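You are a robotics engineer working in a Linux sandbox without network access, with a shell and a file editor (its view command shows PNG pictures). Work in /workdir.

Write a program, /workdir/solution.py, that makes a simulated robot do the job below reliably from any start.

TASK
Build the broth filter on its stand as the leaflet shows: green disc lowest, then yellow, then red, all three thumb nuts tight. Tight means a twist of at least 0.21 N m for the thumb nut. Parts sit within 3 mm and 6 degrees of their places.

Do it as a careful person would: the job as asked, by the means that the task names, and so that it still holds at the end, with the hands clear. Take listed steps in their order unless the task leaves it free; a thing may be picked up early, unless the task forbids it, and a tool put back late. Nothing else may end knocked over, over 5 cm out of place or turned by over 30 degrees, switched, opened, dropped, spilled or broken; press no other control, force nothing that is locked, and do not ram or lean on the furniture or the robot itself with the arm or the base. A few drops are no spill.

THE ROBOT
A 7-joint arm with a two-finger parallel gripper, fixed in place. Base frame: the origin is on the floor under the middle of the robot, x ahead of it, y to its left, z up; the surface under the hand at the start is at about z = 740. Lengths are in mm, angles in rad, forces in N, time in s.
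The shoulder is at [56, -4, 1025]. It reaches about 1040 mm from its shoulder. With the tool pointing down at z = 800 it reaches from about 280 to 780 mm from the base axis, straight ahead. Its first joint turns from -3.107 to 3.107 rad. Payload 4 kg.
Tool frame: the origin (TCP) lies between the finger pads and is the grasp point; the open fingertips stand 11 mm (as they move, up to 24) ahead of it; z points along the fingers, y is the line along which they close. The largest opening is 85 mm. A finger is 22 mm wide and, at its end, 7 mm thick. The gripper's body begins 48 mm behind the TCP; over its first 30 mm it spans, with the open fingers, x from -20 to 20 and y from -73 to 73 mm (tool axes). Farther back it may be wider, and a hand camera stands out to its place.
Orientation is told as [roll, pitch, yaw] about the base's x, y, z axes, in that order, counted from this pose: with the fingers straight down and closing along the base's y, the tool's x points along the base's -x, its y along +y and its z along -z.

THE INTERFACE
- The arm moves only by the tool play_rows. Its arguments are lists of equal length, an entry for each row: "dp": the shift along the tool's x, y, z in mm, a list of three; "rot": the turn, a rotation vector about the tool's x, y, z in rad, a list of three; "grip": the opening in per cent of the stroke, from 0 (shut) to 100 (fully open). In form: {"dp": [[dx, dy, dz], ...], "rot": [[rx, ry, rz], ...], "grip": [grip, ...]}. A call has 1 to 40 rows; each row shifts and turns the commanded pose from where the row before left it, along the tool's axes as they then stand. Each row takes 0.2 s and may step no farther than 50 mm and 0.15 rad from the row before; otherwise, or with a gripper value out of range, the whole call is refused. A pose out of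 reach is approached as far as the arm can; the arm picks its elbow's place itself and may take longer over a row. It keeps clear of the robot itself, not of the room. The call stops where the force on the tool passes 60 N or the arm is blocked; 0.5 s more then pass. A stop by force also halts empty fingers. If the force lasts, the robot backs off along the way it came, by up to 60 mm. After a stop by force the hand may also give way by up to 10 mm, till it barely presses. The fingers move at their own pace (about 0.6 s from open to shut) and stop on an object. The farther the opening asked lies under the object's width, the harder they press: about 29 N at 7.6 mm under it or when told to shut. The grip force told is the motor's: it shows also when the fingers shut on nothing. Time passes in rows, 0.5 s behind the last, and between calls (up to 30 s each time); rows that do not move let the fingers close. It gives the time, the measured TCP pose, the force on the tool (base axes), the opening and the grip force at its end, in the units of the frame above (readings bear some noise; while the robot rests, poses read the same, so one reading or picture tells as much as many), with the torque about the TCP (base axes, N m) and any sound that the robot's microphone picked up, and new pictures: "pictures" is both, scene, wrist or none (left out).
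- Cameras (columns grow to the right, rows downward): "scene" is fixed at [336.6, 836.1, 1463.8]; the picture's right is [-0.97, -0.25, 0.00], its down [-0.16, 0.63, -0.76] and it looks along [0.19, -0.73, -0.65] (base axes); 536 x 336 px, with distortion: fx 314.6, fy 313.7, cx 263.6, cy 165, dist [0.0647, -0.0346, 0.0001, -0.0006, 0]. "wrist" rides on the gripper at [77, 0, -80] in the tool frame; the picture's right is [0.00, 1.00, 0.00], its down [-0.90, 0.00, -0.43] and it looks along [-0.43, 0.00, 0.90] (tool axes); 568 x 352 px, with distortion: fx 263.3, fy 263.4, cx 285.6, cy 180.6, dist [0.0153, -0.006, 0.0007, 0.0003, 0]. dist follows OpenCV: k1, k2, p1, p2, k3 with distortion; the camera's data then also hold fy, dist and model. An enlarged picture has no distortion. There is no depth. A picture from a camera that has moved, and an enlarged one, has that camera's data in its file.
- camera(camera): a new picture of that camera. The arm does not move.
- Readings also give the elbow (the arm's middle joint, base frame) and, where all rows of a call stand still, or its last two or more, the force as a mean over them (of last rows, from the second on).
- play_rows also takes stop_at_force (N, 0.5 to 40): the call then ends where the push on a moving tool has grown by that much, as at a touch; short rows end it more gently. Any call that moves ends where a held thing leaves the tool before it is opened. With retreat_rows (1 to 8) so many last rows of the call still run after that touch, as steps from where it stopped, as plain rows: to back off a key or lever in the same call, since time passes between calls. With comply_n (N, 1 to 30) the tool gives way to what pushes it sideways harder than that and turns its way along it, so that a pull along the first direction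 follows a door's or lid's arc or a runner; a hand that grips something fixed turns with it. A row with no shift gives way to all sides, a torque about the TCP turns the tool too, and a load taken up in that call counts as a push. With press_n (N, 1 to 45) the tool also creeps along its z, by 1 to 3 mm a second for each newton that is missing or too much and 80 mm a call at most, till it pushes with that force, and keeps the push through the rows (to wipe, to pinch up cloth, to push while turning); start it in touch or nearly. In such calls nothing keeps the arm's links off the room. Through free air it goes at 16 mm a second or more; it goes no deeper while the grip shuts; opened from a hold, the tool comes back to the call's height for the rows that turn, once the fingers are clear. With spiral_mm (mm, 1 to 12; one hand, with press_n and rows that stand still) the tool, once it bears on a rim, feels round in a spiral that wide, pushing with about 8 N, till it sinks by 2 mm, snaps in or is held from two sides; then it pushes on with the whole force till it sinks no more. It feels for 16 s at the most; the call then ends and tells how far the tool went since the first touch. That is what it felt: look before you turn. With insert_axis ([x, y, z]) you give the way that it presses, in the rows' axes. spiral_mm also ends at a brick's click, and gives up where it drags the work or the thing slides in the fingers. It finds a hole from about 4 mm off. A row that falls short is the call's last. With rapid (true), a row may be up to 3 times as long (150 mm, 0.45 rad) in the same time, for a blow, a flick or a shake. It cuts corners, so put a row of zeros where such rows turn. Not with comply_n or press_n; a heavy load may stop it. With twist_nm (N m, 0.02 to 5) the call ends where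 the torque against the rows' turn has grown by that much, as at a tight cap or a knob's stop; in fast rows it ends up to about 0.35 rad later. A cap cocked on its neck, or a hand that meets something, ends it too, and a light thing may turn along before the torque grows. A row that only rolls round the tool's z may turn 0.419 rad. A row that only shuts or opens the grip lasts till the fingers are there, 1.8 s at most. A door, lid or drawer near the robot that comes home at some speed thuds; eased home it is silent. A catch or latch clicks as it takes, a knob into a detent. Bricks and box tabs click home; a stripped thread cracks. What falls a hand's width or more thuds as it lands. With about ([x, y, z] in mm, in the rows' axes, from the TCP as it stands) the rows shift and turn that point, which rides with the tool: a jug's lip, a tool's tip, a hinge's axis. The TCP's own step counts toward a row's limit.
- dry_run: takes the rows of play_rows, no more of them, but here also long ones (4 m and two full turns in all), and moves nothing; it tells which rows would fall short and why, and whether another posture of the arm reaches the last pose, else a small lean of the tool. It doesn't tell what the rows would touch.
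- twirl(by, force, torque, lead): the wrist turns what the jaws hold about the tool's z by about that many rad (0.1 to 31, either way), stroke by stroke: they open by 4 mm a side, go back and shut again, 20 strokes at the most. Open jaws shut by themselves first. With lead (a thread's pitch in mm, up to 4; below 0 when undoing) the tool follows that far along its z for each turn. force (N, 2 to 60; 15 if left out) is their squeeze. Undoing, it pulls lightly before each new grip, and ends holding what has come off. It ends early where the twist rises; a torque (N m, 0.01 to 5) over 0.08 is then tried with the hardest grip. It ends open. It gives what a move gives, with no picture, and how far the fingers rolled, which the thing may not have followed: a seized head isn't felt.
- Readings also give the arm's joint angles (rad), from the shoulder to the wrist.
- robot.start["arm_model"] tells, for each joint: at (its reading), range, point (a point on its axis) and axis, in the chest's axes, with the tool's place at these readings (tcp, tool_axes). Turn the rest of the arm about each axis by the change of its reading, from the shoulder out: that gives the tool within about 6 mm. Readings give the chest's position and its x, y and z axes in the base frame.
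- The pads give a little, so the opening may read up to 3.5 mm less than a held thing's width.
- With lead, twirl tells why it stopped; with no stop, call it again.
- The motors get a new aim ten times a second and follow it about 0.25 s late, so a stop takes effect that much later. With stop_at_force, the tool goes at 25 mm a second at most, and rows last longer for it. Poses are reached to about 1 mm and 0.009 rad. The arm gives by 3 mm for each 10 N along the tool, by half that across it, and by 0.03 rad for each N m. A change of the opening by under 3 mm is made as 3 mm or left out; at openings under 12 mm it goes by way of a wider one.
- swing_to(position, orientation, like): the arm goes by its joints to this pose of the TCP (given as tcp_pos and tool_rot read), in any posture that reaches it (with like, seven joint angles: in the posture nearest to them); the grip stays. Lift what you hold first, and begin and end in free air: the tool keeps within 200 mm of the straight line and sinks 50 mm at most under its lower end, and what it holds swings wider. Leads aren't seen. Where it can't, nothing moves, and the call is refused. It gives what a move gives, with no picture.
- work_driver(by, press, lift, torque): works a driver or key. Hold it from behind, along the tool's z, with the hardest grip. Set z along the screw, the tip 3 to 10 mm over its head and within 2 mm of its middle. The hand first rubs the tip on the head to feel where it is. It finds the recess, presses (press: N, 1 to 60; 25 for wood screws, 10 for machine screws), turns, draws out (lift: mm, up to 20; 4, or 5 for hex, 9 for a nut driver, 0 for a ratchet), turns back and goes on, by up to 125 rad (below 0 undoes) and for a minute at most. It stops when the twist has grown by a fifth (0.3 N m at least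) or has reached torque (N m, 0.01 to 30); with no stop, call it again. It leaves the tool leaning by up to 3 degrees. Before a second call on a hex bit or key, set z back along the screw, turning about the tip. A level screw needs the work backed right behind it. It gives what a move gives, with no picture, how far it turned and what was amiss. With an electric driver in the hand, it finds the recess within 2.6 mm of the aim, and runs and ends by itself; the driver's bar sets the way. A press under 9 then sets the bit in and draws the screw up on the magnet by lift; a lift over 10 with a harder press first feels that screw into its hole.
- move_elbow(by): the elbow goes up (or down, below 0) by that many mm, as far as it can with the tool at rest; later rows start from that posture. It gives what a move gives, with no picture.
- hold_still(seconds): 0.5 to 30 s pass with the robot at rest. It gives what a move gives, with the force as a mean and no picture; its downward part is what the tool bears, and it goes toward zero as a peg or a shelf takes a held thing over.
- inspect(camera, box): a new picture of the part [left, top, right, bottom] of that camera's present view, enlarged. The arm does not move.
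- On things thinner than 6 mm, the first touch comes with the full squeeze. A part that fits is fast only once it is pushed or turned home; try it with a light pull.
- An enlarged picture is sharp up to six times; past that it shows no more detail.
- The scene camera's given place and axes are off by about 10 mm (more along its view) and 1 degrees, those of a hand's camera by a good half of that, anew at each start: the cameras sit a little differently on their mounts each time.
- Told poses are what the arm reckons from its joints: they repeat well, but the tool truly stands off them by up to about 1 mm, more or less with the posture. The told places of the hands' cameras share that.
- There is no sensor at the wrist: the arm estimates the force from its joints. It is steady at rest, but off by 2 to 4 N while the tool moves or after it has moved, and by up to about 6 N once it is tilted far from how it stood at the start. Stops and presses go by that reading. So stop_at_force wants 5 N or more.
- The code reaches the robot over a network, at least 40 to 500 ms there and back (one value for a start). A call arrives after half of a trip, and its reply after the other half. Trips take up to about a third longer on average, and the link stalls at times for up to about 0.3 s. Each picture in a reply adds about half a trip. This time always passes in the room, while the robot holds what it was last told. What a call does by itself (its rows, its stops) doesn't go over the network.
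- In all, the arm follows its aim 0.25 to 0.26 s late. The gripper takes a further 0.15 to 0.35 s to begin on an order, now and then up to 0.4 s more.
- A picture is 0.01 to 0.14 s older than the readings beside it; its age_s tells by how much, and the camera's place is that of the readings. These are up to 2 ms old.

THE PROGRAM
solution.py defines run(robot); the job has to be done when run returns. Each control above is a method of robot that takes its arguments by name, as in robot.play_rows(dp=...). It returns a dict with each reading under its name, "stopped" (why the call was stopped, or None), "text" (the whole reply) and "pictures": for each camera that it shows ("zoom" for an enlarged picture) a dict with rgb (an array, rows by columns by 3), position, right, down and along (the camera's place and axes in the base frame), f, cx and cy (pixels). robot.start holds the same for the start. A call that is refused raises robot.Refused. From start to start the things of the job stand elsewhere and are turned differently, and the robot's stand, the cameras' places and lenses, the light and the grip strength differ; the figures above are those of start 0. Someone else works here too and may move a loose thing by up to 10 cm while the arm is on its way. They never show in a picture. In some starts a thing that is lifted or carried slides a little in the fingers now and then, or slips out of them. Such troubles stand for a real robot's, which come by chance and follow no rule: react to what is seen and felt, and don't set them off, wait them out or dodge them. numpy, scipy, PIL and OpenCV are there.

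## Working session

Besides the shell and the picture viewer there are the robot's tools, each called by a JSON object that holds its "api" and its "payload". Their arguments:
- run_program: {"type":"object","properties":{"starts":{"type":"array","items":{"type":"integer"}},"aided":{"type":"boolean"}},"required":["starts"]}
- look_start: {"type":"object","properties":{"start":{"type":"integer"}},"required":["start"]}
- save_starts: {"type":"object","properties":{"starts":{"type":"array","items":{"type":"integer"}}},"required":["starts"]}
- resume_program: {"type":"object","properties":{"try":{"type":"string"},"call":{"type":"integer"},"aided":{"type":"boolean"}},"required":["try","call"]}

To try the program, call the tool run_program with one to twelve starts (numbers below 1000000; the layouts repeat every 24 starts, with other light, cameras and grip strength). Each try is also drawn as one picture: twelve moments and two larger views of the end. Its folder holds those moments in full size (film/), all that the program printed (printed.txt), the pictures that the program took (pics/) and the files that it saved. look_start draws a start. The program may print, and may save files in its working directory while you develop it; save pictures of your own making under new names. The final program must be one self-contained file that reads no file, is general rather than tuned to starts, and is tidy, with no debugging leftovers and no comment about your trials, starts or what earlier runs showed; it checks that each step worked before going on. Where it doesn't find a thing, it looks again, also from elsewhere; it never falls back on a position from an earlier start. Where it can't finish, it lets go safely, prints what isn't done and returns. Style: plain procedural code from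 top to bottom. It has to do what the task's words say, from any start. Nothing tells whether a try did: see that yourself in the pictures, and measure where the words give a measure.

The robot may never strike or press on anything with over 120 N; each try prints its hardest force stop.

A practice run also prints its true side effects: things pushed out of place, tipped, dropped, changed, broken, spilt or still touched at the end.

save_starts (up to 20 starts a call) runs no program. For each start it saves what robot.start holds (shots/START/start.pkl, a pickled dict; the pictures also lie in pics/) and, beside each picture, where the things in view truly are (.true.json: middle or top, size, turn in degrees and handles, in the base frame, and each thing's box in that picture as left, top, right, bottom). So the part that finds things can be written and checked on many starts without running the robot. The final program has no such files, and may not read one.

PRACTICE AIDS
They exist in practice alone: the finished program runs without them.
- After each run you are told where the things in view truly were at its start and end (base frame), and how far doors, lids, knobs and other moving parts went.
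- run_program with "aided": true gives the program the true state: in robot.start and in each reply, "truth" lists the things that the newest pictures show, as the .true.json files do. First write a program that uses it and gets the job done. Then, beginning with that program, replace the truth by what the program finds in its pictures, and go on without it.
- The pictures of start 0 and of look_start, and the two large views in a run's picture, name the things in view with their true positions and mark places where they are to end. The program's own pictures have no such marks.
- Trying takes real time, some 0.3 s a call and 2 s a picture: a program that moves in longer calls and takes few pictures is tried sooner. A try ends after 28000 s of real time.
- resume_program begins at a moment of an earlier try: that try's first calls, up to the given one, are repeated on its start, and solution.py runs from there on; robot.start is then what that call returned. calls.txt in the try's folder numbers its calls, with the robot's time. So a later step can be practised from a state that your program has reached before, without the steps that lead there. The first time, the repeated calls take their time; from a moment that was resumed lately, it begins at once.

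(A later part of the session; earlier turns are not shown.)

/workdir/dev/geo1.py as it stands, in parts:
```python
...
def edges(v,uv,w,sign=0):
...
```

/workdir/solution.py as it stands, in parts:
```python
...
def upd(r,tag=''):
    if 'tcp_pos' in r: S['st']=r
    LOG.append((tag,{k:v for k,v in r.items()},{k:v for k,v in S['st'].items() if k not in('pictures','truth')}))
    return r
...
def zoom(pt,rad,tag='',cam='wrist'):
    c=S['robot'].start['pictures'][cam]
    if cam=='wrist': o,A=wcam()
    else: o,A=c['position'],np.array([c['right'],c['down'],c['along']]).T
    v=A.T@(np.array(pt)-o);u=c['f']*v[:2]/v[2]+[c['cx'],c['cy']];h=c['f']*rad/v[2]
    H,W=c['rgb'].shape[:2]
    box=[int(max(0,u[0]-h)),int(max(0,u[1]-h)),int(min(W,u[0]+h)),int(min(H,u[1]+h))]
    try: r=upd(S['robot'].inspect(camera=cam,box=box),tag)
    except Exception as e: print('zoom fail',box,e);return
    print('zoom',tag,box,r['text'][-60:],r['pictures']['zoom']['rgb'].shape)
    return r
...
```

View /tmp/a.png

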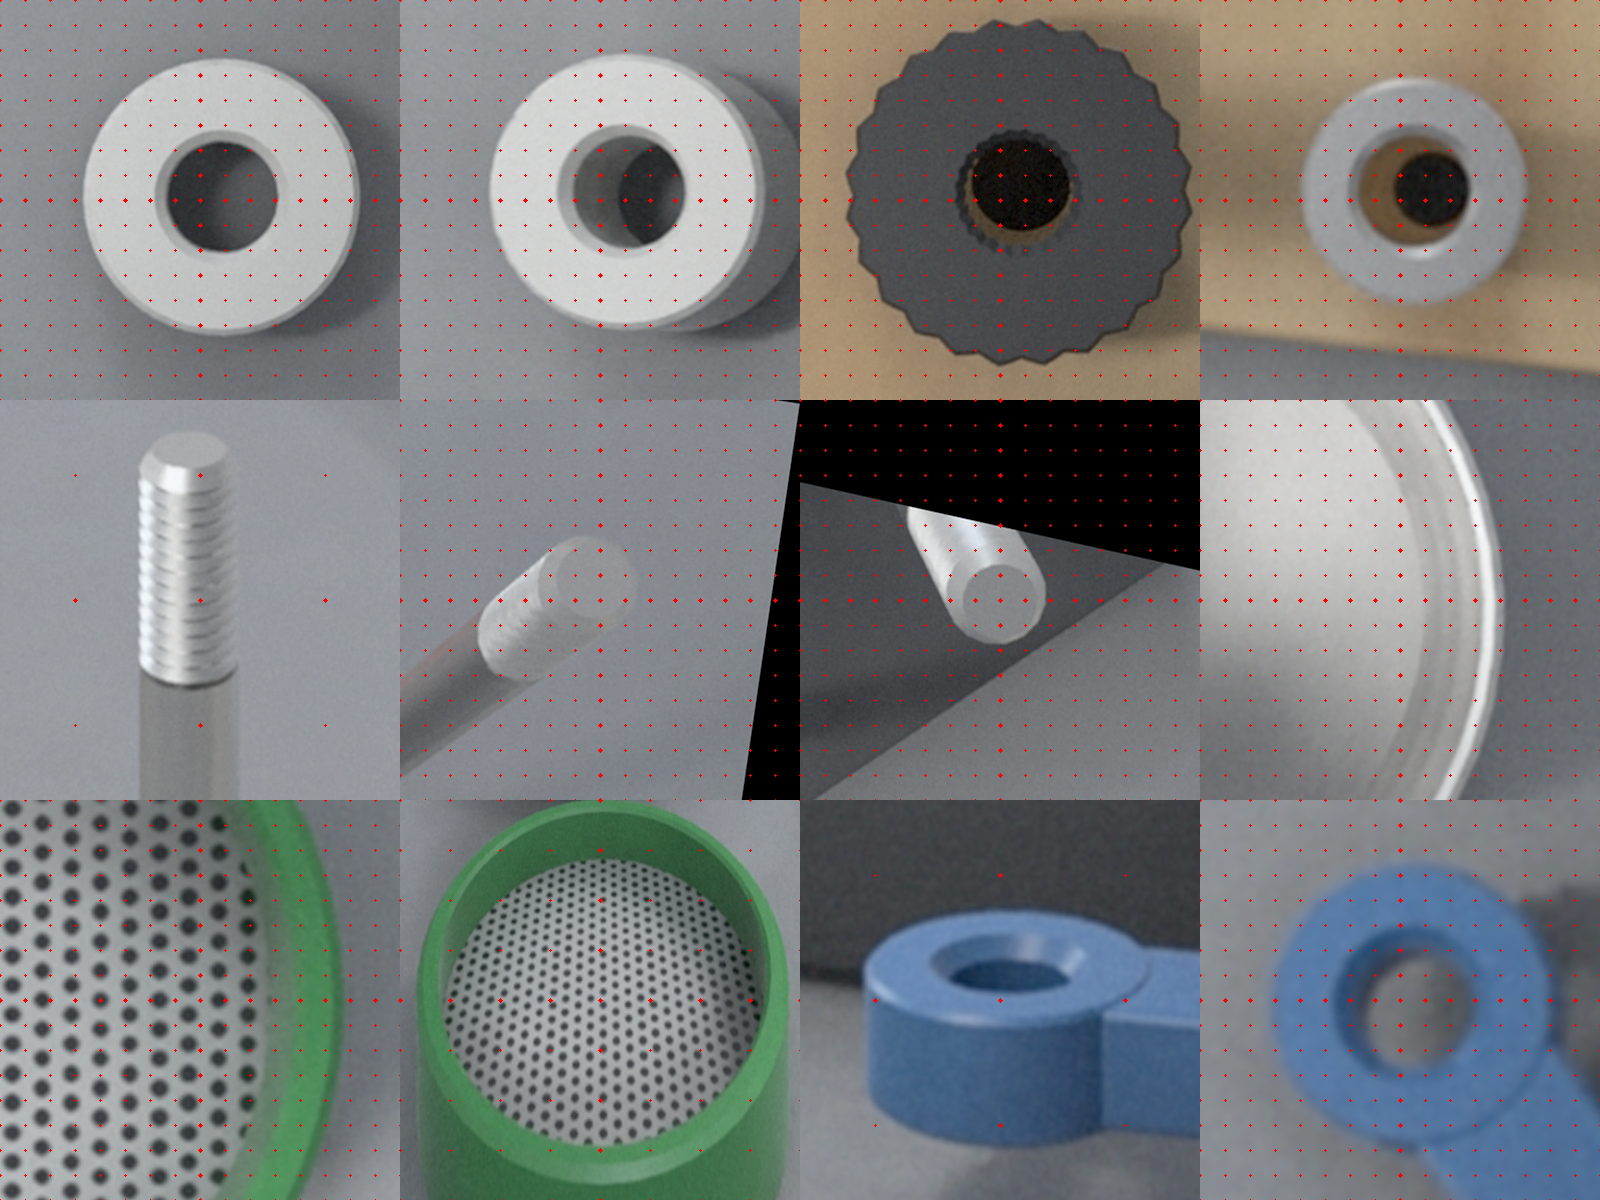

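```bash
cd /workdir
mkdir -p src; cat > src/a_head.py <<'EOF'
"""Builds the broth filter on its stand, in the order of the leaflet.

Lengths are in mm, angles in rad, forces in N. A pose is a 4 x 4 matrix in the base frame.
A part's own frame lies in the middle of its underside, with z up along its axis.
"""
from types import SimpleNamespace as Record

import cv2
import numpy as np
from scipy.spatial import ConvexHull
from scipy.spatial.transform import Rotation

X, Y, Z = np.eye(3)
TABLE = 740.0
ROD_CIRCLE, ROD_TOP, PLATE_TOP, RECESS_FLOOR = 76.0, 268.0, 16.0, 12.0
BLOCK_TOP = 12.0
RODS = [ROD_CIRCLE * np.array([np.cos(a), np.sin(a), 0.0]) for a in np.radians([0, 120, 240])]
STROKE = 85.0

# All that the program knows at the moment: the arm's readings, the things, what is held.
now = Record()


class Trouble(Exception):
    """A step did not work out."""


# ---------------------------------------------------------------- poses

def unit(v):
    return v / np.maximum(np.linalg.norm(v, axis=-1, keepdims=True), 1e-9)


def wrap(angle):
    return (angle + np.pi) % (2 * np.pi) - np.pi


def shift(v):
    pose = np.eye(4)
    pose[:3, 3] = v
    return pose


def turn(rotvec):
    pose = np.eye(4)
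    pose[:3, :3] = cv2.Rodrigues(np.asarray(rotvec, float))[0]
    return pose


def turn_between(a, b):
    """The rotation vector, in the axes of pose a, that turns it into pose b."""
    return Rotation.from_matrix(a[:3, :3].T @ b[:3, :3]).as_rotvec()


def apply(pose, points):
    return np.asarray(points, float) @ pose[:3, :3].T + pose[:3, 3]


def inverse(pose):
    return np.linalg.inv(pose)


def heading_of(pose):
    return np.arctan2(pose[1, 0], pose[0, 0])


def tilt_of(pose):
    return np.arccos(np.clip(pose[2, 2], -1, 1))


def apart(a, b):
    """The level distance between two poses."""
    return np.linalg.norm(a[:2, 3] - b[:2, 3])


def hand_axes(heading, pitch=0.0):
    """Fingers down and the camera's side toward heading; a pitch over 0 raises that side."""
    return turn(Z * heading) @ turn(X * np.pi) @ turn(Y * pitch)


def between(a, b, shares):
    """Poses on the straight way from a to b."""
    move, rotvec = b[:3, 3] - a[:3, 3], turn_between(a, b)
    return [shift(move * s) @ a @ turn(rotvec * s) for s in shares]


def circle(radius, height, count):
    a = np.arange(count) * 2 * np.pi / count
    return np.stack([radius * np.cos(a), radius * np.sin(a), np.full(count, float(height))], 1)

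EOF
cat > src/b_parts.py <<'EOF'

# ---------------------------------------------------------------- the parts' shapes

def turned(outline, rims, flanks=(), at=(0, 0, 0)):
    """A turned body: its (radius, height) outline, the rims and the flanks that show as edges."""
    section = np.zeros((1200, 240), np.uint8)
    cv2.fillPoly(section, [np.round(4 * np.array(outline) + [0, 8]).astype(np.int32)], 1)
    section = cv2.erode(section, np.ones((5, 5), np.uint8))
    return Record(outline=np.array(outline, float), rims=rims, flanks=flanks, section=section,
                  at=np.array(at, float))


def tube(inner, outer, low, high):
    return [(inner, low), (outer, low), (outer, high), (inner, high)]


def ears(low, high):
    rims = [(11.5, high - 0.3), (11.5, low + 0.3), (6.2, high), (4.4, high - 1.6)]
    return [turned(tube(4.6, 11.5, low, high - 0.4), rims, at=rod) for rod in RODS]


def shape(bodies, lines=(), filling=()):
    """A part made of turned bodies, with its straight edges and a cloud of surface points."""
    cloud = [np.reshape(filling, (-1, 3))]
    for body in bodies:
        for a, b in zip(body.outline, np.roll(body.outline, -1, 0)):
            for radius, height in np.linspace(a, b, int(np.linalg.norm(b - a) / 9) + 1, endpoint=False):
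                if radius > 0.8 * body.outline[:, 0].max():
                    cloud.append(body.at + circle(radius, height, max(6, int(radius * 0.8))))
    cloud = np.vstack(cloud)
    return Record(bodies=bodies, lines=lines, cloud=cloud, height=cloud[:, 2].max(),
                  radius=np.linalg.norm(cloud[:, :2], axis=1).max())


def arms(height):
    return [rod * share + Z * height for rod in RODS for share in (0.55, 0.65, 0.75)]


PLATE_CORNERS = np.array([[-67.0, -90, 0], [93, -90, 0], [93, 90, 0], [-67, 90, 0]])
DISC = shape([turned([(0, 12), (32, 12), (32, 0), (35, 0), (36, 1.3), (36, 24.7), (35, 26), (32, 26),
                      (32, 13), (0, 13)], [(36, 24.7), (32, 26), (36, 1.3)], [(36, 3, 23)])])
SHAPES = {
    "green": DISC, "yellow": DISC, "red": DISC,
    "sleeve": shape([turned(tube(4.8, 9, 0.4, 84.6), [(9, 84.5), (5.2, 85), (4.4, 84.2), (9, 0.5)],
                            [(9, 3, 82)])]),
    "beaker": shape([turned([(0, 0), (32, 0), (32, 82), (30, 82), (30, 2), (0, 2)],
                            [(32, 81.7), (30.8, 81.7), (32, 0.7)], [(32, 5, 78)])]),
    "ring": shape([turned([(38.5, 0), (41.5, 0), (41.5, 18), (38.5, 18), (36.6, 16), (36.6, 10.5),
                           (32, 10.5), (32, 7.5), (36.6, 7.5), (36.6, 2)],
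                          [(41.5, 17.8), (41.5, 0.2), (32, 10.3), (32, 7.7)], [(41.5, 2, 16)])]),
    "washer": shape([turned(tube(4.8, 11, 0.4, 7.6), [(11, 7.5), (11, 0.5), (5.3, 8), (4.45, 7.2)],
                            [(11, 2, 6)])]),
    "nut": shape([turned(tube(4.5, 13.7, 0, 16), [(13.7, 15.8), (13.7, 0.2), (5.1, 16), (4, 15)],
                         [(13.9, 2, 14)])]),
    "funnel": shape([turned([(5.8, 0), (36, 0), (36, 25), (35, 26), (32, 26), (32, 11), (5.8, 4)],
                            [(36, 25), (31.8, 25.8), (5.8, 4), (36, 0.5)])] + ears(0, 11),
                    filling=arms(10)),
    "hopper": shape([turned([(32, 0), (36, 0), (36, 30), (43, 58), (40, 58), (32, 30)],
                            [(43, 57.8), (40, 58), (36, 0.7)])] + ears(13.5, 25), filling=arms(24)),
    "stand": shape([turned(tube(0, 4, PLATE_TOP, ROD_TOP), [(3, ROD_TOP), (4, ROD_TOP - 1.6)],
                           [(4, 60, ROD_TOP - 3)], at=rod) for rod in RODS]
                   + [turned(tube(33.5, 36, RECESS_FLOOR, PLATE_TOP), [(33.5, PLATE_TOP)])],
                   lines=[(a + Z * h, b + Z * h) for a, b in zip(PLATE_CORNERS, np.roll(PLATE_CORNERS, -1, 0))
                          for h in (0, PLATE_TOP)],
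                   filling=[(x, y, PLATE_TOP) for x in np.linspace(-67, 93, 15) for y in np.linspace(-90, 90, 17)]),
    "rod tip": shape([turned(tube(0, 4, 0, 40), [(3, 40), (4, 38.4), (4, 21)], [(4, 0, 37)])]),
}
NEEDED = {"stand": 1, "sleeve": 3, "beaker": 1, "funnel": 1, "ring": 4, "green": 1, "yellow": 1, "red": 1,
          "hopper": 1, "washer": 3, "nut": 3}

EOF
cat > src/c_arm.py <<'EOF'

# ---------------------------------------------------------------- the arm

def note(reply):
    """Keeps the readings of a reply."""
    now.pose = shift(reply["tcp_pos"])
    now.pose[:3, :3] = Rotation.from_euler("xyz", reply["tool_rot"]).as_matrix() @ np.diag([-1.0, 1, -1])
    now.force = np.array(reply["contact_force"])
    now.gap = reply["finger_gap"]
    now.joints = np.array(reply["joint angles"])
    return reply


def learn_arm(start):
    """Takes the lengths of the arm's links from its model."""
    model = start["arm_model"]
    point = np.array(model["point"]) + start["chest position"]
    now.shoulder = np.array([point[0, 0], point[0, 1], point[1, 2]])
    now.upper, now.fore = np.linalg.norm(point[3] - point[1]), np.linalg.norm(point[5] - point[3])
    now.wrist = np.linalg.norm(np.array(model["tcp"]) + start["chest position"] - point[5])


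def posture(pose):
    """The joint angles for a tool pose with the elbow up, or None where it is too near a limit."""
    wrist = pose[:3, 3] - now.wrist * pose[:3, 2] - now.shoulder
    span = np.linalg.norm(wrist)
    cosine = (span ** 2 - now.upper ** 2 - now.fore ** 2) / (2 * now.upper * now.fore)
    if not np.cos(2.42) < cosine < np.cos(0.3):
        return None
    q1, q4 = np.arctan2(wrist[1], wrist[0]), np.arccos(cosine)
    q2 = np.arccos(wrist[2] / span) - np.arctan2(now.fore * np.sin(q4), now.upper + now.fore * cosine)
    m = (turn(Z * q1) @ turn(Y * (q2 + q4))).T @ pose @ turn(Z * np.pi)
    q5, q6, q7 = -np.arctan2(m[1, 2], m[0, 2]), np.arccos(m[2, 2]), -np.arctan2(m[2, 1], -m[2, 0])
    if q2 < -0.3 or abs(q1) > 2.2 or abs(q5) > 1.7 or not 0.35 < q6 < 1.98 or abs(q7) > 2.8:
        return None
    return np.array([q1, q2, 0, q4, q5, q6, q7])


def arm_at(q):
    """The elbow's place and the tool's pose for joint angles."""
    elbow = (shift(now.shoulder) @ turn(Z * q[0]) @ turn(Y * q[1]) @ shift(Z * now.upper) @ turn(-Z * q[2]))
    tool = (elbow @ turn(Y * q[3]) @ shift(Z * now.fore) @ turn(-Z * q[4]) @ turn(Y * q[5])
            @ turn(-Z * (q[6] + np.pi)) @ shift(Z * now.wrist))
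    return elbow[:3, 3], tool


def tip_reach(gap):
    """How far the fingertips stand ahead of the TCP at an opening."""
    return np.sqrt(57.2 ** 2 - (gap / 2 - 5.2) ** 2) - 32.9


def finger_boxes(gap):
    """The fingers as boxes in the tool frame: (low corner, high corner)."""
    tip, half = tip_reach(gap), gap / 2
    boxes = [((-11, half, tip - 40), (11, half + 7, tip)),
             ((-9, half, tip - 40), (9, half + 12.5, tip - 6)),
             ((-18, max(half - 12, 0), tip - 60), (18, half + 30, tip - 40)),
             ((-18, 0, -105), (18, 60 + 13 * gap / STROKE, tip - 60))]
    boxes += [((a[0], -b[1], a[2]), (b[0], -a[1], b[2])) for a, b in boxes]
    return np.array(boxes, float)


# The palm, the camera on its bracket, the housing behind it and the plug box on the far side.
HAND_BOXES = np.array([((-22, -40, -100), (22, 40, -48)), ((37, -14, -130), (98, 14, -81)),
                       ((35, -47, -168), (82, 47, -135)), ((-54, -19, -125), (-30, 19, -84))], float)


def hand_corners(gap):
    boxes = np.vstack([finger_boxes(gap), HAND_BOXES])
    corners = [np.stack([boxes[:, i, 0], boxes[:, j, 1], boxes[:, k, 2]], 1)
               for i in (0, 1) for j in (0, 1) for k in (0, 1)]
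    return np.vstack(corners + [circle(46, -now.wrist, 8)])


def obstacles(leaving_out=()):
    """Surface points of all known things that stand still."""
    clouds = [apply(t.pose, SHAPES[t.kind].cloud) for t in now.things
              if t is not now.held and not any(t is other for other in leaving_out)]
    return np.vstack(clouds + [now.block, [[0, 0, 0]]])


def segment_distance(points, a, b):
    share = np.clip((points - a) @ (b - a) / ((b - a) @ (b - a)), 0, 1)
    return np.linalg.norm(points - a - share[:, None] * (b - a), axis=1).min()


def clearance(pose, gap, points, q=None, load=None):
    """How near the hand, its load (points in the tool frame) and the arm come to points."""
    local = apply(inverse(pose), points)
    room = min(60, segment_distance(local, -Z * 110, -Z * 250) - 39,
               segment_distance(local, -Z * 260, -Z * now.wrist) - 48)
    near = local[np.linalg.norm(local + Z * 40, axis=1) < 220]
    boxes = np.vstack([finger_boxes(gap), HAND_BOXES])
    if load is not None:
        boxes = np.vstack([boxes, [(load.min(0), load.max(0))]])
    if len(near):
        outside = np.maximum(boxes[:, 0] - near[:, None], near[:, None] - boxes[:, 1])
        room = min(room, np.sqrt((np.maximum(outside, 0) ** 2).sum(2).min()))
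    if q is not None:
        elbow = arm_at(q)[0]
        room = min(room, segment_distance(points, elbow, apply(pose, -Z * now.wrist)) - 65,
                   segment_distance(points, now.shoulder, elbow) - 70)
    return room


def overhang(pose, gap):
    """How far the hand stands out over the area that the things span, toward walls and leaflet."""
    corners = apply(pose, hand_corners(gap))[:, :2]
    return max(0.0, (corners @ now.area[:, :2].T + now.area[:, 2]).max())


def play(poses, **options):
    """Runs the tool through poses. Returns why it was stopped, or None."""
    for first in range(0, len(poses), 40):
        path = [now.pose] + poses[first:first + 40]
        steps = list(zip(path, path[1:]))
        reply = note(now.robot.play_rows(
            dp=[(a[:3, :3].T @ (b[:3, 3] - a[:3, 3])).tolist() for a, b in steps],
            rot=[turn_between(a, b).tolist() for a, b in steps], grip=[now.grip] * len(steps), **options))
        if reply["stopped"]:
            return reply["stopped"]
    return None


def paced(way, step):
    """Rows along a list of poses, at most step apart and eased in and out."""
    lengths = [max(np.linalg.norm(b[:3, 3] - a[:3, 3]) / step, np.linalg.norm(turn_between(a, b)) / 0.13, 1e-6)
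               for a, b in zip(way, way[1:])]
    marks = np.r_[0, np.cumsum(lengths)]
    count = int(np.ceil(marks[-1])) + (1 if marks[-1] > 1 else 0)
    speeds = np.ones(count)
    speeds[[0, -1]] = 0.5
    rows = []
    for mark in np.cumsum(speeds) / speeds.sum() * marks[-1]:
        i = min(np.searchsorted(marks, mark), len(lengths)) - 1
        rows += between(way[i], way[i + 1], [(mark - marks[i]) / lengths[i]])
    return rows


def move(pose, step=30.0, **options):
    """Goes straight to a pose. Returns why it was stopped, or None."""
    return play(paced([now.pose, pose], step), **options)


def settle(pose, within=0.45):
    """Repeats a short move till the joints, which stick a little, stand close to the pose."""
    for _ in range(4):
        stopped = move(pose, 12.0)
        if stopped or (apart(now.pose, pose) < within and abs(now.pose[2, 3] - pose[2, 3]) < 0.8):
            return stopped
    return None


def set_gap(gap):
    now.grip = float(np.clip(gap / STROKE * 100, 0, 100))
    note(now.robot.play_rows(dp=[[0, 0, 0]], rot=[[0, 0, 0]], grip=[now.grip]))


def raised(pose, height):
    """The pose lifted to a height, and drawn toward the robot as far as its reach asks."""
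    inward = unit((now.shoulder - pose[:3, 3]) * [1, 1, 0])
    for pull in (0, 20, -20, 40, -40, 70, -70, 100, 140, 180, 230):
        lifted = shift(Z * max(0, height - pose[2, 3]) + inward * pull) @ pose
        if posture(lifted) is not None:
            return lifted
    return None


def joint_way(a, b):
    """Poses between two reachable ones, as the joints turn evenly."""
    qa, qb = posture(a), posture(b)
    count = int(np.abs(qb - qa).max() / 0.12 + apart(a, b) / 40) + 2
    return [arm_at(q)[1] for q in np.linspace(qa, qb, count)]


def load_points():
    return None if now.held is None else apply(now.in_hand, SHAPES[now.held.kind].cloud)


def way_to(goal):
    """The lowest way to a pose that keeps clear of the things."""
    start, points, load = now.pose, obstacles(), load_points()
    gap = max(now.gap, now.grip * STROKE / 100)
    wanted = min([28.0] + [clearance(p, gap, points, posture(p), load) - 3 for p in (start, goal)])
    allowed = max(overhang(start, gap), overhang(goal, gap), 60) + 10
    best = (-np.inf, None)
    for height in np.arange(min(start[2, 3], goal[2, 3]), max(start[2, 3], goal[2, 3], 1150) + 45, 45):
        for pull in (0, 90):
            a, b = (raised(shift(unit((now.shoulder - p[:3, 3]) * [1, 1, 0]) * pull) @ p, height)
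                    for p in (start, goal))
            if a is None or b is None:
                continue
            way = between(start, a, np.linspace(0, 1, 10)) + joint_way(a, b) + between(b, goal, np.linspace(0, 1, 10))
            spare = np.inf
            for i, pose in enumerate(way):
                ends = min(np.linalg.norm(pose[:3, 3] - p[:3, 3]) for p in (start, goal))
                spare = min(spare, clearance(pose, gap, points, posture(pose), load) - min(28, wanted + ends / 6),
                            (allowed - overhang(pose, gap)) / 4,
                            pose[2, 3] - min(start[2, 3], goal[2, 3], TABLE + 170) + 12)
                if spare < best[0]:
                    break
            if spare >= 0:
                return way
            if spare > best[0]:
                best = (spare, way)
    if best[0] < -15:
        raise Trouble("there is no clear way for the arm")
    return best[1]


def travel(goal):
    """Goes to a pose round or over the things, and puts the elbow back up."""
    stopped = play(paced(way_to(goal), 42.0))
    if not stopped and abs(now.joints[2]) > 0.45:
        stopped = swing(goal)
    if not stopped and (np.linalg.norm(now.pose[:3, 3] - goal[:3, 3]) > 6
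                        or np.linalg.norm(turn_between(now.pose, goal)) > 0.05):
        stopped = swing(goal)
    if stopped:
        raise Trouble(f"the arm was stopped on its way ({stopped})")


def swing(pose):
    angles = Rotation.from_matrix(pose[:3, :3] @ np.diag([-1.0, 1, -1])).as_euler("xyz")
    try:
        return note(now.robot.swing_to(position=pose[:3, 3].tolist(), orientation=angles.tolist(),
                                       like=posture(pose).tolist()))["stopped"]
    except now.robot.Refused:
        return None

EOF
cat > src/d_see.py <<'EOF'

# ---------------------------------------------------------------- pictures and edge fitting

CAMERA = shift([77, 0, -80]) @ turn(-Y * 0.4423) @ turn(Z * np.pi / 2)


def view_of(picture):
    """An undistorted picture with its camera's data."""
    focal = np.array([picture["f"], picture.get("fy", picture["f"])])
    centre = np.array([picture["cx"], picture["cy"]]) - 0.5
    rgb = np.asarray(picture["rgb"])
    if picture.get("dist") is not None:
        lens = np.array([[focal[0], 0, centre[0]], [0, focal[1], centre[1]], [0, 0, 1]])
        maps = cv2.initUndistortRectifyMap(lens, np.array(picture["dist"], float), None, lens,
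                                           rgb.shape[1::-1], cv2.CV_32FC1)
        rgb = cv2.remap(rgb, *maps, cv2.INTER_LINEAR, borderMode=cv2.BORDER_REPLICATE)
    told = shift(picture["position"])
    told[:3, :3] = Rotation.from_matrix(np.array([picture[k] for k in ("right", "down", "along")]).T).as_matrix()
    return Record(rgb=rgb, tone=np.log(rgb.astype(np.float32) + 20), focal=focal, centre=centre, told=told,
                  tool=now.pose, gap=now.gap)


def eye_of(view):
    """The true pose of a view's camera."""
    return view.told @ now.mount


def project(view, points):
    local = apply(inverse(eye_of(view)), points)
    return local[..., :2] / np.maximum(local[..., 2:], 1) * view.focal + view.centre


def sample(image, pixels):
    flat = pixels.reshape(len(pixels), -1, 2).astype(np.float32)
    values = cv2.remap(image, flat, None, cv2.INTER_LINEAR, borderMode=cv2.BORDER_REPLICATE)
    return values.reshape(pixels.shape[:-1] + image.shape[2:])


def photo():
    return view_of(now.robot.camera(camera="wrist")["pictures"]["wrist"])


def close_up(points, margin):
    """An enlarged picture of the points, with a margin in mm around them."""
    whole = now.robot.start["pictures"]["wrist"]
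    rows, columns = np.shape(whole["rgb"])[:2]
    local = apply(inverse(now.pose @ CAMERA @ now.mount), points)
    local = local[local[:, 2] > 30]
    if len(local) == 0:
        return photo()
    pixels = local[:, :2] / local[:, 2:] * whole["f"] + [whole["cx"], whole["cy"]]
    low, high = pixels.min(0), pixels.max(0)
    half = np.maximum((high - low) / 2 + margin * whole["f"] / local[:, 2].min(), [45, 28])
    box = np.r_[np.maximum((low + high) / 2 - half, 0), np.minimum((low + high) / 2 + half, [columns, rows])]
    if min(box[2:] - box[:2]) < 20:
        return photo()
    return view_of(now.robot.inspect(camera="wrist", box=[int(b) for b in box])["pictures"]["zoom"])


def in_sight(view, points):
    """Which points lie within the picture and are not behind a finger."""
    pixels = project(view, points)
    seen = np.all((pixels > 3) & (pixels < np.array(view.rgb.shape[1::-1]) - 4), axis=-1)
    to_tool = inverse(view.tool)
    eye = apply(to_tool, eye_of(view)[:3, 3])
    rays = apply(to_tool, points) - eye + 1e-9
    for low, high in finger_boxes(view.gap):
        a, b = (low - 0.8 - eye) / rays, (high + 0.8 - eye) / rays
        seen &= np.minimum(a, b).max(-1) > np.minimum(np.maximum(a, b).min(-1), 1)
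    return seen


def edges_of(kind, pose, view):
    """Points on the edges of a part that a view shows, and the edges' directions, in the part's frame."""
    part = SHAPES[kind]
    eye = apply(inverse(pose), eye_of(view)[:3, 3])
    points, tangents = [], []
    for body in part.bodies:
        for radius, height in body.rims:
            rim = circle(radius, height, int(16 + 1.8 * radius))
            points.append(body.at + rim)
            tangents.append(unit(np.cross(Z, rim)))
        toward = (eye - body.at) * [1, 1, 0]
        for radius, low, high in body.flanks:
            cosine = radius / max(np.linalg.norm(toward), 1e-9)
            for side in (-1, 1) if cosine < 0.8 else ():
                out = radius * apply(turn(Z * side * np.arccos(cosine)), unit(toward))
                heights = np.linspace(low, high, int(2 + min(22, (high - low) / 2.5)))
                points.append(body.at + out + heights[:, None] * Z)
                tangents.append(np.tile(Z, (len(heights), 1)))
    for a, b in part.lines:
        if a[2] > 0 or np.cross(b - a, Z) @ (eye - a) > 0:
            points.append(np.linspace(a, b, 32)[1:-1])
            tangents.append(np.tile(unit(b - a), (30, 1)))
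    points, tangents = np.vstack(points), np.vstack(tangents)
    seen = in_sight(view, apply(pose, points))
    way = points[:, None] + unit(eye - points)[:, None] * np.arange(0.6, 110, 1.2)[:, None]
    for body in part.bodies:
        column = np.minimum(4 * np.linalg.norm((way - body.at)[..., :2], axis=-1), 239)
        row = np.clip(4 * way[..., 2] + 8, 0, 1199)
        seen &= ~body.section[np.round(row).astype(int), np.round(column).astype(int)].any(1)
    return points[seen], tangents[seen]


def across_edges(view, points, tangents):
    """Directions across edges as a view sees them, and the size of a pixel there."""
    rays = points - eye_of(view)[:3, 3]
    return unit(np.cross(tangents, rays)), np.median(rays @ eye_of(view)[:3, 2]) / view.focal[0]


def edge_scores(view, kind, pose, trials, blur):
    """How well a part's edges lie on the picture's for each of some trial poses near a pose."""
    points, tangents = edges_of(kind, pose, view)
    if len(points) < 12:
        return np.zeros(len(trials))
    keep = slice(None, None, len(points) // 220 + 1)
    points, tangents = points[keep], tangents[keep]
    pixel = across_edges(view, apply(pose, points), tangents @ pose[:3, :3].T)[1]
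    sigma = max(1.0, blur / pixel)
    tone = cv2.GaussianBlur(view.tone, (0, 0), sigma)
    slopes = [cv2.Sobel(tone, cv2.CV_32F, dx, 1 - dx, ksize=1) * sigma for dx in (1, 0)]
    world = points @ trials[:, :3, :3].transpose(0, 2, 1) + trials[:, None, :3, 3]
    pixels = project(view, world)
    along = unit(project(view, world + 0.1 * tangents @ trials[:, :3, :3].transpose(0, 2, 1)) - pixels)
    du, dv = (sample(slope, pixels) for slope in slopes)
    crossing = np.sqrt(((du * along[..., 1:] - dv * along[..., :1]) ** 2).mean(-1))
    lengthwise = np.sqrt(((du * along[..., :1] + dv * along[..., 1:]) ** 2).mean(-1))
    return (np.maximum(crossing - lengthwise, 0) / (crossing + 0.05)).mean(1)


def best_shift(view, kind, pose, reach, axes=(X, Y)):
    """The pose, shifted along two axes by up to reach, at which a part's edges fit best."""
    step = max(0.5, reach / 14)
    while True:
        grid = np.arange(-np.ceil(reach / step), np.ceil(reach / step) + 1) * step
        trials = np.array([shift(a * axes[0] + b * axes[1]) @ pose for a in grid for b in grid])
        pose = trials[edge_scores(view, kind, pose, trials, 0.55 * step).argmax()]
        if step <= 0.5:
            return pose
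        reach, step = 1.5 * step, max(0.5, step / 2.5)


def edge_offsets(view, kind, pose, window):
    """For points on a part's edges: the way across, how far off the picture's edge is, and a weight."""
    points, tangents = edges_of(kind, pose, view)
    if len(points) < 12:
        return np.zeros((0, 3)), np.zeros((0, 3)), np.zeros(0), np.zeros(0)
    points, tangents = apply(pose, points), tangents @ pose[:3, :3].T
    across, pixel = across_edges(view, points, tangents)
    window = max(window, 1.5 * pixel)
    steps = np.arange(-np.ceil(4 * window / pixel) - 2, np.ceil(4 * window / pixel) + 3) * pixel / 2
    grid = (points[:, None, None] + across[:, None, None] * steps[:, None, None]
            + tangents[:, None, None] * (np.arange(-2, 3) * 1.2 * pixel)[:, None])
    profile = sample(cv2.GaussianBlur(view.tone, (0, 0), 0.9), project(view, grid)).mean(2)
    slope = np.sqrt(((profile[:, 2:] - profile[:, :-2]) ** 2).mean(-1))
    left, middle, right = slope[:, :-2], slope[:, 1:-1], slope[:, 2:]
    peaks = np.where((middle >= left) & (middle > right), middle, 0)
    pick = (np.sqrt(peaks) * np.exp(-0.5 * (steps[2:-2] / window) ** 2)).argmax(1)
    left, middle, right, peak = (a[np.arange(len(pick)), pick] for a in (left, middle, right, peaks))
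    offsets = steps[2:-2][pick] + pixel / 4 * np.clip((left - right) / np.minimum(left - 2 * middle + right, -1e-9), -1, 1)
    weights = peak ** 2 / (peak ** 2 + 0.015 ** 2) / (1 + (offsets / (0.6 * window)) ** 2) ** 2
    return points, across, offsets, weights


def fit(views, kind, pose, freedom, frame=None, mount_freedom=None):
    """Draws a part's pose onto the edges in views. Returns it and the share of its edges that fit.

    freedom tells how far it may plausibly shift along and turn about the axes of frame.
    With mount_freedom, the camera's place on the hand is corrected as well.
    """
    frame = shift(pose[:3, 3]) if frame is None else frame
    scale = np.r_[freedom, np.zeros(6) if mount_freedom is None else mount_freedom]
    total = np.zeros(12)
    for window in (1.2, 0.9, 0.6, 0.45, 0.35, 0.35):
        normal, target, shares = np.eye(12), -total, []
        for view in views:
            points, across, offsets, weights = edge_offsets(view, kind, pose, window)
            rows = []
            for sign, axes in ((1, frame), (-1, eye_of(view))):
                way = across @ axes[:3, :3]
                rows += [sign * way, sign * np.cross(apply(inverse(axes), points), way)]
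            rows = np.hstack(rows) * scale / 0.6
            normal += rows.T @ (rows * weights[:, None])
            target = target + rows.T @ (offsets / 0.6 * weights)
            shares.append(weights.mean() if len(weights) else 0.0)
        step = np.linalg.solve(normal, target)
        total += step
        step = step * scale
        pose = frame @ shift(step[:3]) @ turn(step[3:6]) @ inverse(frame) @ pose
        now.mount = now.mount @ shift(step[6:9]) @ turn(step[9:])
    return pose, float(np.mean(shares))

EOF
cat > dev/hook.py <<'EOF'

# ================= DEV HOOKS
import pickle, time, traceback
LOG=[]
class Spy:
    def __init__(s,r): s.r=r; s.start=r.start; s.Refused=r.Refused; s.n=0; s.truth={}; s.t=0; s.last=None; s.rec('start',{},r.start)
    def rec(s,name,kw,rep):
        pics={}
        for c,p in (rep.get('pictures') or {}).items():
            p=dict(p);p['jpg']=cv2.imencode('.jpg',np.asarray(p.pop('rgb')),[1,97,cv2.IMWRITE_JPEG_SAMPLING_FACTOR,cv2.IMWRITE_JPEG_SAMPLING_FACTOR_444])[1];pics[c]=p
        LOG.append((s.n,name,kw,{k:v for k,v in rep.items() if k!='pictures'},pics))
        s.t=rep.get('time_s',s.t)
        t=rep.get('truth')
        if t is not None: s.last=t['things'] if isinstance(t,dict) else t
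    def __getattr__(s,name):
        def f(**kw):
            try: rep=getattr(s.r,name)(**kw)
            except s.Refused as e:
                print('   REFUSED',name,str(e)[:300]);raise
            s.n+=1;s.rec(name,kw,rep)
            if name not in('inspect','camera') and (VERBOSE or rep.get('stopped')):
                ex={k:v for k,v in kw.items() if k not in('dp','rot','grip','position','orientation','like')}
                extra=[l for l in rep['text'].split('\n') if l.split(':')[0] not in('time_s','tcp_pos','tool_rot','contact_force','wrist_torque','finger_gap','grasp_force','joint angles','elbow','chest position','chest axes','joints allow a turn about the tool\'s z of')]
                print(f"   #{s.n} t{rep.get('time_s')} {name} n{len(kw.get('dp',[]))} {ex or ''} p{rep.get('tcp_pos')} F{rep.get('contact_force')} g{rep.get('finger_gap')} q3={rep['joint angles'][2]}",' | '.join(extra))
            return rep
        return f
VERBOSE=False
def truth(name,near=None):
    L=[t for t in now.robot.last or [] if name in t['name']]
    if near is not None: L=sorted(L,key=lambda t:np.linalg.norm(np.array(t['centre'])-near))[:1]
    return [(t['centre'],t['yaw'],t['tilt']) for t in L]
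def overlay(view,kind,pose,name):
    im=cv2.resize(view.rgb[...,::-1],None,fx=2,fy=2,interpolation=cv2.INTER_CUBIC)
    im=(255*(im/255.)**0.7).astype('u1')
    P,_=edges_of(kind,pose,view)
    if len(P):
        for u in project(view,apply(pose,P)): cv2.circle(im,tuple(np.round(u*2+.5).astype(int).tolist()),1,(0,0,255) if kind!='red' else (0,255,0),-1)
    cv2.imwrite(name,im,[1,88])
FITS=[]
_fit=fit
def fit(views,kind,pose,freedom,frame=None,mount_freedom=None):
    out,q=_fit(views,kind,pose,freedom,frame,mount_freedom)
    n=now.robot.n
    FITS.append((n,kind,pose,out,q,now.mount.copy()))
    if FITPRINT: print(f"   fit#{n} {kind} q{q:.2f} at {out[:3,3].round(1).tolist()} moved {(out[:3,3]-pose[:3,3]).round(1).tolist()} turn {np.degrees(turn_between(pose,out)).round(1).tolist()}")
    return out,q
FITPRINT=True
_run=globals().get('run')
def run(robot):
    t0=time.process_time()
    try: (globals().get('experiment') or _run)(Spy(robot))
    except Exception: print(traceback.format_exc())
    print('cpu',round(time.process_time()-t0),'calls',len(LOG))
    pickle.dump((LOG,FITS),open('log.pkl','wb'))
EOF
cat > dev/e5.py <<'EOF'

def survey_pose(azimuth):
    out=np.array([np.cos(azimuth),np.sin(azimuth),0])
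    return shift(now.shoulder*[1,1,0]+out*430+Z*1140)@hand_axes(azimuth,0.6)
def experiment(robot):
    now.robot=robot;note(robot.start);learn_arm(robot.start);now.mount=np.eye(4);now.things=[];now.held=None;now.grip=100.;now.block=np.zeros((0,3))
    now.area=np.array([[1,0,-2000.]])
    T=robot.last
    az=[np.arctan2(t['centre'][1],t['centre'][0]-60) for t in T]
    print(posture(now.pose),now.joints)
    move(shift(Z*(1140-now.pose[2,3]))@now.pose)
    a0=np.arctan2(now.pose[1,3],now.pose[0,3]-60)
    step=np.radians(20);todo=[round(a0/step)];done=[]
    while todo:
        k=min(todo,key=lambda k:abs(k-(done[-1] if done else k)));done.append(k)
        travel(survey_pose(k*step));photo()
        az+=[np.arctan2(t['centre'][1],t['centre'][0]-60) for t in robot.last]
        todo=[k for k in range(int(np.ceil(min(az)/step-.3)),int(np.floor(max(az)/step+.3))+1) if k not in done]
        for b in ([0,0,284,176],[284,0,568,176]): robot.inspect(camera='wrist',box=b)
    print(done,now.joints)
EOF
cat > build.sh <<'EOF'
#!/bin/bash
# build.sh            -> final solution.py ; build.sh dev [experiment files] -> with hooks
cd /workdir
if [ "$1" = dev ]; then shift; cat src/*.py dev/hook.py "$@" > solution.py; else cat src/*.py > solution.py; fi
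python -c "import ast;ast.parse(open('solution.py').read())" && wc -l solution.py
EOF
chmod +x build.sh; ./build.sh dev dev/e5.py; python - <<'EOF'
import solution as s,pickle,numpy as np
for k in (0,6,21):
    st=pickle.load(open(f'shots/{k}/start.pkl','rb'));s.note(st);s.learn_arm(st);print(s.posture(s.now.pose),s.now.joints);print((s.arm_at(s.now.joints)[1]-s.now.pose).round(2)[:3].tolist())
    print((s.now.pose@s.CAMERA-s.view_of(st['pictures']['wrist']).told).round(3)[:3].tolist())
print(s.posture(s.survey_pose(0.3)),{k:len(v.cloud) for k,v in s.SHAPES.items()},[s.tip_reach(g) for g in (85,72,22,0)])
EOF
```

```text
656 solution.py
[-7.60629693e-01  2.57108487e-01  0.00000000e+00  1.47602855e+00
  6.34406770e-04  1.41200636e+00 -2.37906739e+00] [-0.733  0.255  0.042  1.478 -0.01   1.412 -2.365]
[[-0.0, 0.0, 0.0, -1.72], [0.0, 0.0, -0.0, -0.65], [-0.0, -0.0, -0.0, 0.34]]
[[-0.0, 0.001, -0.003, -0.659], [-0.0, -0.001, 0.002, 0.186], [0.002, -0.003, -0.001, 0.83]]
None [-0.454  0.621 -0.93   1.405  0.497  1.36   2.655]
[[0.0, -0.0, 0.0, 9.65], [-0.0, -0.0, 0.0, -0.02], [-0.0, 0.0, 0.0, -5.72]]
[[-0.001, 0.001, -0.003, 0.6], [0.0, 0.001, 0.0, -0.8], [-0.0, -0.003, -0.001, 0.9]]
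[ 1.11546453  0.33796383  0.          1.62349664 -0.          1.18013218
  2.02612812] [ 1.124  0.339  0.016  1.625 -0.007  1.18   2.035]
[[0.0, 0.0, -0.0, 0.61], [0.0, -0.0, -0.0, -1.0], [0.0, -0.0, 0.0, -0.87]]
[[0.002, 0.002, -0.004, 0.5], [0.0, -0.001, -0.002, -0.4], [-0.002, -0.004, -0.002, 1.1]]
[ 3.00000000e-01 -1.32909613e-01  0.00000000e+00  1.85143684e+00
  2.48288581e-16  8.23065431e-01 -1.43834077e-16] {'green': 318, 'yellow': 318, 'red': 318, 'sleeve': 77, 'beaker': 515, 'ring': 308, 'washer': 16, 'nut': 30, 'funnel': 305, 'hopper': 448, 'stand': 903, 'rod tip': 36} [np.float64(10.465308715608153), np.float64(15.299585060454618), np.float64(24.005184298093617), np.float64(24.06314598053728)]
```

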